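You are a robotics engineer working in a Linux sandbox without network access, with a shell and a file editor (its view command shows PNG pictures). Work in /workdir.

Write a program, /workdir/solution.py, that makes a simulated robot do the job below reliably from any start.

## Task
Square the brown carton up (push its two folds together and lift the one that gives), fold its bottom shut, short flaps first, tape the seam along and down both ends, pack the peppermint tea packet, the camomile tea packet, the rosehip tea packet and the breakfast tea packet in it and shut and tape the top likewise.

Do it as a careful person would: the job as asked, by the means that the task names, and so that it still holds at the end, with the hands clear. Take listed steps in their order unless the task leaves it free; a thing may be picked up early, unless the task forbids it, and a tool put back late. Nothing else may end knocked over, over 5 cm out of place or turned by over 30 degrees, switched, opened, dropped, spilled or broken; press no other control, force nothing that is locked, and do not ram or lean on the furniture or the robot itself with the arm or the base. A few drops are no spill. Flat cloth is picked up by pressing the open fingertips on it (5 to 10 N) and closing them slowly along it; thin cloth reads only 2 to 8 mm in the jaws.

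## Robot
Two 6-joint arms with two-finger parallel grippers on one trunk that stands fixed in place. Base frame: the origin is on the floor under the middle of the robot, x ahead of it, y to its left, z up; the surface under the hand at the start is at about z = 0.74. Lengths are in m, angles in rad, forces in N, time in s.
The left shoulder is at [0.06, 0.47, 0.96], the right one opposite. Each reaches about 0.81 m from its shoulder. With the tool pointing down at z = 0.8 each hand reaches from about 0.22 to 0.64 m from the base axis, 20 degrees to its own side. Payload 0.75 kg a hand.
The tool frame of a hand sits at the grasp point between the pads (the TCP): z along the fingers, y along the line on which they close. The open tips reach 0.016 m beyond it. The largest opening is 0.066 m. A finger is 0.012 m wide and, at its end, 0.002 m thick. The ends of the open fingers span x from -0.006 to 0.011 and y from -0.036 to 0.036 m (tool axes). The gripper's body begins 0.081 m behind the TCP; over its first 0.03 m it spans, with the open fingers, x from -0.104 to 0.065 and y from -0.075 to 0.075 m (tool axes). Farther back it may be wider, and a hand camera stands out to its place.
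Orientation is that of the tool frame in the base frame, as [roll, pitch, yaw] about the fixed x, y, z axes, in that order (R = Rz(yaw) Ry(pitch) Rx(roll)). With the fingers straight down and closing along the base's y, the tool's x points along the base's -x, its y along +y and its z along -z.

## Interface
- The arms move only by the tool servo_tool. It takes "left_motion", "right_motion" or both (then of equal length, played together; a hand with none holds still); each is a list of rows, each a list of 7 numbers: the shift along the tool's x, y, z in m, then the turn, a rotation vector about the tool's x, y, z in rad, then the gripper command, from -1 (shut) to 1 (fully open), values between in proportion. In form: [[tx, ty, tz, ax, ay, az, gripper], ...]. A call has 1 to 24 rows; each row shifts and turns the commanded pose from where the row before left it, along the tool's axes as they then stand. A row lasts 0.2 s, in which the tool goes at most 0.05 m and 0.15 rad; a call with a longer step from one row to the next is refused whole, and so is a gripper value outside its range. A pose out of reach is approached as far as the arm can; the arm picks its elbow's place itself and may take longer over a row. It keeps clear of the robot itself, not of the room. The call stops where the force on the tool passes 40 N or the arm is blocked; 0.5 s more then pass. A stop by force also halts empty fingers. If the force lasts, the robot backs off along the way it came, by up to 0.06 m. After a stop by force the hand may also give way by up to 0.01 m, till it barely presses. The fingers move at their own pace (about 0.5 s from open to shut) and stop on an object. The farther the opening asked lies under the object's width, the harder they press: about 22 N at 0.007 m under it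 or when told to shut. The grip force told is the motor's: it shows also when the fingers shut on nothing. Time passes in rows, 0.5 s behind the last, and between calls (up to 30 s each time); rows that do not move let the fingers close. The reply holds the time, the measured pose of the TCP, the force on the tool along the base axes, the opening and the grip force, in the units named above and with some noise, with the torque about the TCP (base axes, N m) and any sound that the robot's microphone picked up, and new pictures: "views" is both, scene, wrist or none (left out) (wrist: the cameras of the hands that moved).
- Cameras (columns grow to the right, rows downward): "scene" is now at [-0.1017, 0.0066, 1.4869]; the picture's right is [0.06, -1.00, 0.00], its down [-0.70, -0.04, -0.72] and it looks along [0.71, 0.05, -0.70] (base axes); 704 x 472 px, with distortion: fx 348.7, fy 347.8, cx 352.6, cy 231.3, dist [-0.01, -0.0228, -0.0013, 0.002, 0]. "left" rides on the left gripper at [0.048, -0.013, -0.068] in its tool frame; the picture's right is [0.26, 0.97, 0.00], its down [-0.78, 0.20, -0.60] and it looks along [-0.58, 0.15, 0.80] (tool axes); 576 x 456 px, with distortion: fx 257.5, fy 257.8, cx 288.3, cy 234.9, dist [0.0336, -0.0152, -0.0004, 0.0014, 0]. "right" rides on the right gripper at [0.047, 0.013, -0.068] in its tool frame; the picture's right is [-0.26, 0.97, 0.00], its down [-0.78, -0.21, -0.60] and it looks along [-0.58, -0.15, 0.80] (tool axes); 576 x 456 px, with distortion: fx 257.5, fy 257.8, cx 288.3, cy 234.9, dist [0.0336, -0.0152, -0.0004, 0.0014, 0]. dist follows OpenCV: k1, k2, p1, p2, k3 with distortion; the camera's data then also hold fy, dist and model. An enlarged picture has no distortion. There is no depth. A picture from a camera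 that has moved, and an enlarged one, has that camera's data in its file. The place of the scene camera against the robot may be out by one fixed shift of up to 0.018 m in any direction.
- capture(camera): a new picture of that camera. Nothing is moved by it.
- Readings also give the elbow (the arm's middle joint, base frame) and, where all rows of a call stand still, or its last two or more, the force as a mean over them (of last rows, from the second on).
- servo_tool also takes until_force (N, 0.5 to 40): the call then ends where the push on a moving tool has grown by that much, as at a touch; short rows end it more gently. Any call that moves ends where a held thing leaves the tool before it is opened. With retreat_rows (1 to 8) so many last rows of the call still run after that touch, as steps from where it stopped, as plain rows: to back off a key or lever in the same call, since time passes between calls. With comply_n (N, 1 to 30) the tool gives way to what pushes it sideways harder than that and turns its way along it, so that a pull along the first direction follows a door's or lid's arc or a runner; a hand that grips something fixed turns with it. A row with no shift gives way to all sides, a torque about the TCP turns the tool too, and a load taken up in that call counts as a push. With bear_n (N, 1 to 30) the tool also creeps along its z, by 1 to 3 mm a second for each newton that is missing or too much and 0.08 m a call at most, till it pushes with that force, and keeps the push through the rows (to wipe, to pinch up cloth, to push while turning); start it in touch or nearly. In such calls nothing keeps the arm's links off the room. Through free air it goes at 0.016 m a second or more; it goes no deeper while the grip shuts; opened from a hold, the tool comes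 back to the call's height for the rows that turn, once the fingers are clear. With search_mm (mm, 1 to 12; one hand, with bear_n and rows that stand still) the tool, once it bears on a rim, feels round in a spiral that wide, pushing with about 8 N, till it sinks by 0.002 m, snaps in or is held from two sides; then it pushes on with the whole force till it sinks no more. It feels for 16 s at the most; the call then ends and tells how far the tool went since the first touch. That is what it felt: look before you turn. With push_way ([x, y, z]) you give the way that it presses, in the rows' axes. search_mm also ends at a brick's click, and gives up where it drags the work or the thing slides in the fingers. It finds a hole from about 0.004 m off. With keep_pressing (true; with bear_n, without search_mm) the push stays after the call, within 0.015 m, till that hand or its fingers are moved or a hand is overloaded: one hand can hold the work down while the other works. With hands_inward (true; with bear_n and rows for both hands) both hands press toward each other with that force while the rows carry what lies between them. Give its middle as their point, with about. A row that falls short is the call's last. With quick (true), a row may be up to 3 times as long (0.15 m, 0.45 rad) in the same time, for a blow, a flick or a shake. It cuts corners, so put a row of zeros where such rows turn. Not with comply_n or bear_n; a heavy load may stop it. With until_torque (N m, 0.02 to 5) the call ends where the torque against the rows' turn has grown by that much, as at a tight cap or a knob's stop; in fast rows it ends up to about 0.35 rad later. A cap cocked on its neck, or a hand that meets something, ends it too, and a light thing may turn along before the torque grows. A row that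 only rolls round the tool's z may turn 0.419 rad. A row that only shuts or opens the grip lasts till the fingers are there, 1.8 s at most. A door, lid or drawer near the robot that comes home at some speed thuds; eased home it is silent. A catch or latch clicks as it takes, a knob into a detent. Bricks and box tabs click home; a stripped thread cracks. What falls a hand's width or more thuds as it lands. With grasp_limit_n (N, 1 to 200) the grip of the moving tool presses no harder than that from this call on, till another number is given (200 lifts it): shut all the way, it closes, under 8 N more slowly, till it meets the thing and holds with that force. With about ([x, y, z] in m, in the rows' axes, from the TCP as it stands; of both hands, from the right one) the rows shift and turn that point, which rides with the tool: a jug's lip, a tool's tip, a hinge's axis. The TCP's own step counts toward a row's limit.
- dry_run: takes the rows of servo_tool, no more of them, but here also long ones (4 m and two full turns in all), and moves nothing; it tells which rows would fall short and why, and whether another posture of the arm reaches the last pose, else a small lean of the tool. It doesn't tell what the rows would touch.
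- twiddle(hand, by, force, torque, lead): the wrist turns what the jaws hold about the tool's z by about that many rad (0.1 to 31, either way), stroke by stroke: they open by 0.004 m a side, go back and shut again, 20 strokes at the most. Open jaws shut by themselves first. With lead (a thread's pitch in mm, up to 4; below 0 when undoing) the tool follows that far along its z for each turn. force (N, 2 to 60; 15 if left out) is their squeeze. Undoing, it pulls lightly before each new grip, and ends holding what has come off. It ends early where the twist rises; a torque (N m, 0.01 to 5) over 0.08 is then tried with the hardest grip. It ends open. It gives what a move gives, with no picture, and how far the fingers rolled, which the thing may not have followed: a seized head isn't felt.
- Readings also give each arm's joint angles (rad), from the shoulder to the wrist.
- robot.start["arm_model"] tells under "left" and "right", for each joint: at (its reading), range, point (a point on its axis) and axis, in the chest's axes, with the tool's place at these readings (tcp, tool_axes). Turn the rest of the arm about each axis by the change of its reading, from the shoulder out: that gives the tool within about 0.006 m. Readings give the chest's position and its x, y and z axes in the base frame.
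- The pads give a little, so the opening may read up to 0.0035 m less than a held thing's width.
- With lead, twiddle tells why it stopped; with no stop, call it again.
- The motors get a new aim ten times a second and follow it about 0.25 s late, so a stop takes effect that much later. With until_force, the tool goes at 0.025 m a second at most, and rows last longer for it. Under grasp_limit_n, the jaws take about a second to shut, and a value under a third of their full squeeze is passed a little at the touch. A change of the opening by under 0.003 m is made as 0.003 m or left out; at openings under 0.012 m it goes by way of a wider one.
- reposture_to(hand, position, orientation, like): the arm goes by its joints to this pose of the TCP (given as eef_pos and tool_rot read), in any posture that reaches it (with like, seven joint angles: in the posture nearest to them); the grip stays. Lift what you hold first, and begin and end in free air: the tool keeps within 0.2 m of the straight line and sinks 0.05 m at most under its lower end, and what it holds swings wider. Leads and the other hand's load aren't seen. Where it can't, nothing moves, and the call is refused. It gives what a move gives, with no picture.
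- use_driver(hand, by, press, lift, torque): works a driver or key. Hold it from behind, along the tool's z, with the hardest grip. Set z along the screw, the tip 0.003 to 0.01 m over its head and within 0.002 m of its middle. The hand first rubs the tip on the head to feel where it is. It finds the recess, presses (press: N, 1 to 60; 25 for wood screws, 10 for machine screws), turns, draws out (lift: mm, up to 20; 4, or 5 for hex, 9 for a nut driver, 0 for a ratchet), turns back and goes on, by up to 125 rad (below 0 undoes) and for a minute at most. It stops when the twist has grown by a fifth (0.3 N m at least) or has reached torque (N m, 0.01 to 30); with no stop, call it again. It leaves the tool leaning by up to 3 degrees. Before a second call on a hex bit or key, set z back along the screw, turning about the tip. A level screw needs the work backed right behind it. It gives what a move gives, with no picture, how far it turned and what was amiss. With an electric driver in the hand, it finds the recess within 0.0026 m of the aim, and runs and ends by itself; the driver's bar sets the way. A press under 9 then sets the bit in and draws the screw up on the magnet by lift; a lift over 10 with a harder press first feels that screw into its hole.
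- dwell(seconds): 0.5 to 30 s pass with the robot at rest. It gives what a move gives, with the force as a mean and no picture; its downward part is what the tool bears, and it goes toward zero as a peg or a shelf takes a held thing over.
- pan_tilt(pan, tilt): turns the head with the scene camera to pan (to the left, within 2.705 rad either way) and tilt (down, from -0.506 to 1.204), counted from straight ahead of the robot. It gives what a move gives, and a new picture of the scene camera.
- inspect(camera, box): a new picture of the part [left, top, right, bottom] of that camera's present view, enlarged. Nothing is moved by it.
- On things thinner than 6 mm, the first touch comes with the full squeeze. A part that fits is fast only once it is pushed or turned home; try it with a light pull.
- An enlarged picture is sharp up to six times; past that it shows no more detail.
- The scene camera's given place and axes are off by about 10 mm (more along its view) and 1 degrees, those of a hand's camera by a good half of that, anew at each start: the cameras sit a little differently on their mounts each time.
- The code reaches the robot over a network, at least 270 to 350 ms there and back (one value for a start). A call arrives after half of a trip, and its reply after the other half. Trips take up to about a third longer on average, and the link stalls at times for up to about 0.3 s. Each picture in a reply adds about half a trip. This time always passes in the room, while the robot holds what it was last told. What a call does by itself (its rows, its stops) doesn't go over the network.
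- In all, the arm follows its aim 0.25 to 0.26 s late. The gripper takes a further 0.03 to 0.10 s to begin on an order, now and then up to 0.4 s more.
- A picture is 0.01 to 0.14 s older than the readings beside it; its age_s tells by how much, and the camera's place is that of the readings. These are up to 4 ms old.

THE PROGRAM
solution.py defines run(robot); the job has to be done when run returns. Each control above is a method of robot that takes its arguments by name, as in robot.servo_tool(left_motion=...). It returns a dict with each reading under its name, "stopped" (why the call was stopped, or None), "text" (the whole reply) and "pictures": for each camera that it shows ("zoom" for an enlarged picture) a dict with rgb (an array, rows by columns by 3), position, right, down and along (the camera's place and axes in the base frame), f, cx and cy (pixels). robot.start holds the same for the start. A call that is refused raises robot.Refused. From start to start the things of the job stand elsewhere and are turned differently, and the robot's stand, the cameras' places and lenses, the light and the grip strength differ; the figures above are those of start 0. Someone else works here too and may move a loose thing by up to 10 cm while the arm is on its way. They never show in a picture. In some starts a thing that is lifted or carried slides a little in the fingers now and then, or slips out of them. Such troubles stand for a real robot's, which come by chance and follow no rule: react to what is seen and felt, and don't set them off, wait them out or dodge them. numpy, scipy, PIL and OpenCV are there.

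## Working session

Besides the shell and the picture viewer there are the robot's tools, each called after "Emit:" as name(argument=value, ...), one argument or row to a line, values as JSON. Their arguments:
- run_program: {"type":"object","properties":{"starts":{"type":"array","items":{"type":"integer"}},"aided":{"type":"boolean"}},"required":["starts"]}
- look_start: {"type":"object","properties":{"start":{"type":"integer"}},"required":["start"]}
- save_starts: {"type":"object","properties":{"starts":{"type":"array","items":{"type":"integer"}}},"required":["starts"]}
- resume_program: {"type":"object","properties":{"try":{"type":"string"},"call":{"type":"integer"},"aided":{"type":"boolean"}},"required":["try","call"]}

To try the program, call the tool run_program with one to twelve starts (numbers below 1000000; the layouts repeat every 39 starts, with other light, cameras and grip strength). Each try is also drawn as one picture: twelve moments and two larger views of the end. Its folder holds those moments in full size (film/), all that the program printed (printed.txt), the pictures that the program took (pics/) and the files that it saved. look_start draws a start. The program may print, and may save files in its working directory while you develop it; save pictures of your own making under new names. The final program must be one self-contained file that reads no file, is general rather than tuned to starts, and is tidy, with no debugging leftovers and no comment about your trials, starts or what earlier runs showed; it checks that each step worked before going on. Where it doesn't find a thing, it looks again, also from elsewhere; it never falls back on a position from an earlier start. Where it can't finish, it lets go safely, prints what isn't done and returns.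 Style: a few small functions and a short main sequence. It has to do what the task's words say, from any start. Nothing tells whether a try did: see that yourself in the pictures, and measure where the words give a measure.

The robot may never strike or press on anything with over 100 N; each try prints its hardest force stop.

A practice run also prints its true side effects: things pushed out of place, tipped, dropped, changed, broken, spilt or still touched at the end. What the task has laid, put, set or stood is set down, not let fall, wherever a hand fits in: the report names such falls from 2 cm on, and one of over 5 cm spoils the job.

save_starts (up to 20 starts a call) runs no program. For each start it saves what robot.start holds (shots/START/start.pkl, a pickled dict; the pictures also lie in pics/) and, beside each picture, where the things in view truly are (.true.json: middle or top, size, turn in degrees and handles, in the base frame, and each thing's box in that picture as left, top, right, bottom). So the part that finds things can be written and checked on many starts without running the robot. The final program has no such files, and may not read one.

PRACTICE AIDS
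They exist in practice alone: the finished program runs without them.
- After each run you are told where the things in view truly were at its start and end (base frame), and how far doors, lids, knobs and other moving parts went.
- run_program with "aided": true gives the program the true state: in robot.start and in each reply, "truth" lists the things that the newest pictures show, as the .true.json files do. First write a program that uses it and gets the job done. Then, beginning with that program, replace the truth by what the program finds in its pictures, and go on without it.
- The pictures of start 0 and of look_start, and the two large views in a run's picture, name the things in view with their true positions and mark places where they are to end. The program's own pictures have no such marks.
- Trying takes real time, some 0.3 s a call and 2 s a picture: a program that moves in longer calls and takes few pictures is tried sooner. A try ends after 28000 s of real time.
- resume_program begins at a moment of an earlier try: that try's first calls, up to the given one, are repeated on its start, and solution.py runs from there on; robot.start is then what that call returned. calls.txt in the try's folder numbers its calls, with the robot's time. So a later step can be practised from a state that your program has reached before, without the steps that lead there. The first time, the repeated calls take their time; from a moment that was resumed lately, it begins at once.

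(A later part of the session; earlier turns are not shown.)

View /tmp/m.png

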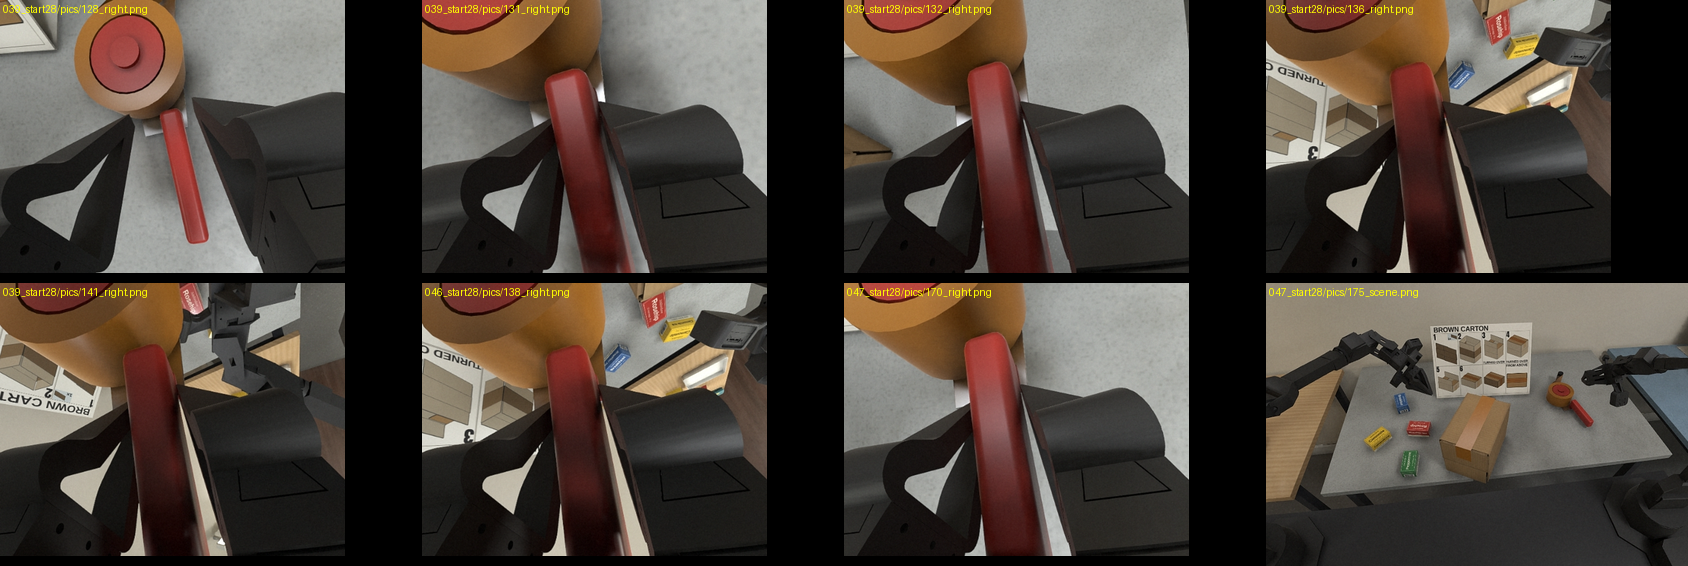

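```bash
cd /workdir && cut -c1-260 runs/011*/log.txt | head -14; cut -c1-260 runs/010*/log.txt | head -12;  cut -c1-260 runs/009*/log.txt | head -9; sed -n '/^def run/,$p' runs/010*/solution.py; cut -c1-330 runs/033*/log.txt | sed 's/ r=\[[^]]*\]//g; s/ F=\[[^]]*\]//g'; cat dev/pack1.py | head -12
```

```text
[18] 82 wall 81.0 [0.462, -0.087, 0.742] -87.0 0 | l tip=[459.8  28.1 748.2] F=[-3.1, 7.0, 1.9] | r tip=[ 456.2 -220.7  902.3] F=[-8.9, -5.6, 12.4]
[19] left off wall 81.3 [0.462, -0.087, 0.742] -87.0 0 | r tip=[ 457.7 -219.7  902.5] F=[-6.6, -4.8, 11.9]
[21] arc 100 wall 100.5 [0.462, -0.086, 0.742] -87.0 0 | r tip=[ 456.7 -170.8  901.6] F=[-5.1, -2.3, 9.3]
[22] arc 120 wall 122.1 [0.462, -0.086, 0.742] -87.0 0 | r tip=[ 454.  -119.1  881.5] F=[-3.8, -0.9, 6.3]
[23] arc 140 wall 135.0 [0.463, -0.085, 0.742] -88.0 0 | r tip=[469.4 -90.6 860.5] F=[-5.8, -8.5, 15.0]
[24] arc 120 wall 129.5 [0.464, -0.1, 0.742] -88.0 0 | r tip=[ 452.3 -116.4  870.6] F=[5.8, 4.9, -0.6]
[25] arc 100 wall 108.7 [0.464, -0.1, 0.742] -88.0 0 | r tip=[ 455.3 -163.   896.2] F=[5.2, 4.6, 5.2]
[26] arc 90 wall 98.0 [0.464, -0.1, 0.742] -88.0 0 | r tip=[ 457.4 -189.5  902.7] F=[5.0, 4.2, 8.7]
[27] off wall 83.7 [0.463, -0.1, 0.742] -88.0 0 | r tip=[ 450.5 -200.   920.5] F=[0.3, -0.3, -3.0]
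[28] 5s wall 82.6 [0.463, -0.1, 0.742] -88.0 0
[29]  carton [0.463, -0.1, 0.742] -88.0 0 {'bbf': 0.0, 'btf': 0.0, 'bw': 97.4, 'fbf': 0.9, 'ftf': 0.2, 'lbf': 0.0, 'ltf': 0.0, 'lw': 82.6, 'rbf': -0.0, 'rw': 82.6}
[14] arc 25 wall 7.4 [0.449, -0.092, 0.752] -90.0 5 | l tip=[452.3  20.2 750.4] F=[-5.3, 7.3, 3.0] | r tip=[ 441.2 -341.9  808.4] F=[-2.1, -5.7, -3.7]
[15] arc 45 wall 39.6 [0.452, -0.09, 0.742] -90.0 0 | l tip=[456.1  24.3 750. ] F=[-4.2, 8.4, 3.8] | r tip=[ 442.  -310.5  849.9] F=[-1.3, -4.5, -2.0]
[16] arc 60 wall 54.1 [0.456, -0.088, 0.742] -90.0 0 | l tip=[458.5  26.6 749.3] F=[-4.4, 9.3, 3.5] | r tip=[ 446.6 -282.9  875.7] F=[-6.0, -10.4, 6.8]
[17] arc 75 wall 73.6 [0.458, -0.087, 0.742] -89.0 0 | l tip=[459.7  27.9 748.3] F=[-4.1, 8.5, 3.7] | r tip=[ 448.4 -238.6  898.2] F=[-6.5, -7.6, 16.3]
[18] arc 90 wall 87.2 [0.461, -0.086, 0.742] -90.0 0 | l tip=[464.4  32.  748.4] F=[-2.3, 10.7, 0.6] | r tip=[ 448.4 -203.9  904. ] F=[-12.1, -11.7, 20.6]
[19] arc 100 wall 93.3 [0.469, -0.086, 0.742] -93.0 0 | l tip=[477.2  44.3 748.2] F=[-1.2, 14.9, 1.3] | r tip=[ 455.9 -186.4  904. ] F=[-11.0, -13.9, 23.9]
[21] arc 90 wall 88.6 [0.466, -0.084, 0.742] -91.0 0 | l tip=[470.2  36.5 748.4] F=[-1.6, 8.0, 1.1] | r tip=[ 455.3 -197.4  904.1] F=[1.5, -4.6, 16.8]
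[22] arc 75 wall 73.9 [0.463, -0.084, 0.742] -90.0 0 | l tip=[465.2  31.8 748.5] F=[-2.0, 7.8, 3.3] | r tip=[ 455.4 -234.   898.1] F=[5.7, -3.1, 11.6]
[23] arc 60 wall 58.9 [0.46, -0.085, 0.742] -91.0 0 | l tip=[464.   30.  748.8] F=[-0.4, 6.2, 2.7] | r tip=[ 448.6 -269.1  882.7] F=[2.3, -2.4, 5.5]
[25]  carton [0.445, -0.085, 0.742] -90.0 0 {'bbf': 0.0, 'btf': 0.0, 'bw': 142.6, 'fbf': 0.2, 'lbf': 0.0, 'ltf': 0.0, 'lw': 37.4, 'rbf': -0.0, 'rtf': -0.0, 'rw': 37.4}
[11] lift wall 2.0 [0.446, -0.094, 0.749] -89.0 4 | l tip=[447.4  19.1 750.1] F=[-6.2, 9.5, 5.3] | r tip=[ 443.6 -346.4  783.5] F=[3.8, -6.2, -4.0]
[12] d 0.005 wall 3.8 [0.446, -0.094, 0.747] -90.0 3 | l tip=[448.4  18.7 750.2] F=[-3.1, 10.4, 6.8] | r tip=[ 442.1 -346.5  783.5] F=[3.3, -8.4, 0.2]
[13] d 0.01 wall 11.0 [0.447, -0.095, 0.742] -90.0 0 | l tip=[449.5  18.2 750.1] F=[-3.0, 14.0, 9.7] | r tip=[ 441.6 -345.6  783.4] F=[3.5, -11.7, 0.3]
[14] d 0.02 wall 10.8 [0.448, -0.096, 0.742] -90.0 0 | l tip=[451.   17.1 749.7] F=[-6.9, 22.5, 14.4] | r tip=[ 442.2 -346.7  782.8] F=[3.2, -17.6, 0.0]
[15] d 0.025 wall 11.2 [0.449, -0.096, 0.742] -90.0 0 | l tip=[452.2  16.7 749.7] F=[-7.6, 25.4, 16.6] | r tip=[ 442.7 -347.4  783.8] F=[3.0, -20.1, 0.3]
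[16] d 0.03 wall 11.3 [0.45, -0.097, 0.742] -90.0 0 | l tip=[453.9  16.  749.6] F=[-8.0, 28.5, 18.5] | r tip=[ 442.5 -348.4  783.8] F=[3.1, -22.5, 0.3]
[17] d 0.035 wall 11.2 [0.451, -0.098, 0.742] -90.0 0 | l tip=[455.   15.6 749.5] F=[-8.2, 31.3, 20.3] | r tip=[ 443.2 -349.   783.7] F=[0.5, -25.5, 0.6]
def run(robot):
    b=Bot(robot,('009_start28',13))
    o=A(0.447,-0.095,0.74); u=-Y; v=X
    RL=b.cmd['left'][1]; RR=b.cmd['right'][1]
    pl=b.pose('left')[0]; pr=b.pose('right')[0]
    e=lambda a:0.15*(u*np.cos(np.radians(a))+Z*np.sin(np.radians(a)))
    arc=lambda a:pr-e(11)+e(a)*(1-max(0,a-30)/60*0.15)-u*0.004
    last=11
    for a in (25,45,60,75,90,100,90,75,60):
        b.move(left=(pl+u*0.003,),right=[(arc(x),) for x in np.linspace(last,a,2+abs(a-last)//4)[1:]],hold=1); last=a; brief(b,f'arc {a}','left','right')
        if a in(100,): b.zoom(o+u*0.075+Z*0.05,0.3)
    b.move(left=(pl+A(0,0.06,0.1),),right=(arc(60)+A(0,-0.04,0.05),))
    b.call('dwell',seconds=5); b.carton()
    b.zoom(o+u*0.075+Z*0.05,0.3)
[72] slid box [0.417, 0.012, 0.864] 153.0 90 bb:-2 bt:1 bw:93 fb:-2 ft:1 lb:96 lt:0 lw:87 rb:98 rt:-0 rw:87 | l [324. -19. 905.] e=[-0.6  0.2 -3.2] w=0.0 | r [370. -80. 897.] e=[-0.8 -0.1 -1.3] w=64.8
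[73] left up box [0.417, 0.012, 0.864] 153.0 90 bb:-2 bt:1 bw:93 fb:-2 ft:1 lb:96 lt:0 lw:87 rb:98 rt:-0 rw:87 | l [324. -19. 920.] e=[-0.   0.1 -2.6] w=0.0 | r [370. -80. 897.] e=[-0.8 -0.1 -1.3] w=64.8
[74] left off box [0.417, 0.012, 0.864] 153.0 90 bb:-2 bt:1 bw:93 fb:-2 ft:1 lb:96 lt:0 lw:87 rb:98 rt:-0 rw:87 | r [370. -80. 897.] e=[-0.8 -0.1 -1.3] w=64.8
=== MARK 75 t=153.8 
   choice left 1 [ 0.586  0.484  1.4    1.273  1.34  -0.254]
[77] tilt box [0.417, 0.012, 0.864] 153.0 90 bb:-2 bt:1 bw:93 fb:32 ft:1 lb:96 lt:0 lw:87 rb:98 rt:-0 rw:87 | l [351. -14. 979.] e=[-1.4  0.2  0.4] w=0.0 | r [370. -81. 897.] e=[-1.  -0.7 -0.6] w=64.8
[80] right off box [0.417, 0.009, 0.864] 153.0 90 bb:-2 bt:3 bw:93 fb:41 ft:-1 lb:88 lt:0 lw:87 rb:83 rt:-0 rw:87 | l [346. -26. 972.] e=[-0.8 -0.2  3.7] w=0.0
=== MARK 80 t=165.5 
   choice right 1 [ 0.569 -0.03   2.149 -1.324 -0.536 -0.494]
[83] second box [0.416, 0.011, 0.864] 152.0 90 bb:79 bt:2 bw:90 fb:43 ft:-0 lb:89 lt:0 lw:90 rb:89 rt:-0 rw:90 | r [441. -56. 928.] e=[ 2.8 -1.7  1.8] w=0.0
[84] out box [0.416, 0.011, 0.864] 152.0 90 bb:39 bt:2 bw:90 fb:43 ft:-0 lb:86 lt:0 lw:90 rb:86 rt:-0 rw:90 | r [ 422.  -90. 1006.] e=[ 0.7 -0.1 -3.8] w=0.0
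[85] face box [0.417, 0.012, 0.864] 152.0 90 bb:90 bt:1 bw:90 fb:44 ft:1 lb:90 lt:0 lw:90 rb:90 rt:-0 rw:90 | r [420. -94. 917.] e=[ 0.6 -0.6  1.7] w=0.0
[86] first box [0.417, 0.013, 0.864] 152.0 90 bb:90 bt:1 bw:90 fb:88 ft:1 lb:90 lt:0 lw:90 rb:90 rt:-0 rw:90 | l [336. -46. 915.] e=[-1.4 -0.7  0.1] w=0.0
[88] right off box [0.416, 0.011, 0.864] 152.0 90 bb:90 bt:2 bw:90 fb:89 ft:-0 lb:90 lw:90 rb:90 rt:-0 rw:90 | l [336. -47. 915.] e=[-1.8 -1.4  0.3] w=0.0
=== MARK 89 t=187.3 
exec(open('src/a_base.py').read()); exec(open('src/b_rig.py').read()); exec(open('dev/shapes.py').read())
np.set_printoptions(precision=1,suppress=True,linewidth=200)
HP=apply(inv(TIPS),hand_pts(0.6))
def clear(P):
    # distance of points to the tube (inner .10975 x .07425, tops .912/.916)
    dx=np.hypot(np.maximum(.10975-np.abs(P[:,0]),0),np.maximum(P[:,2]-.912,0))-np.minimum(np.maximum(np.abs(P[:,0])-.10975,0),np.maximum(.912-P[:,2],0))
    dy=np.hypot(np.maximum(.07425-np.abs(P[:,1]),0),np.maximum(P[:,2]-.916,0))-np.minimum(np.maximum(np.abs(P[:,1])-.07425,0),np.maximum(.916-P[:,2],0))
    return min(dx.min(),dy.min())
for psi in (0,15,30,45,60):
  for lam in (-30,-15,0,10,15,20,25,30,35):
    P0=apply(turn(Z,psi)@pointing((0,0,.773),lean(-Y,lam),X),HP); P0=P0[P0[:,2]<.95]
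    res=[]
```

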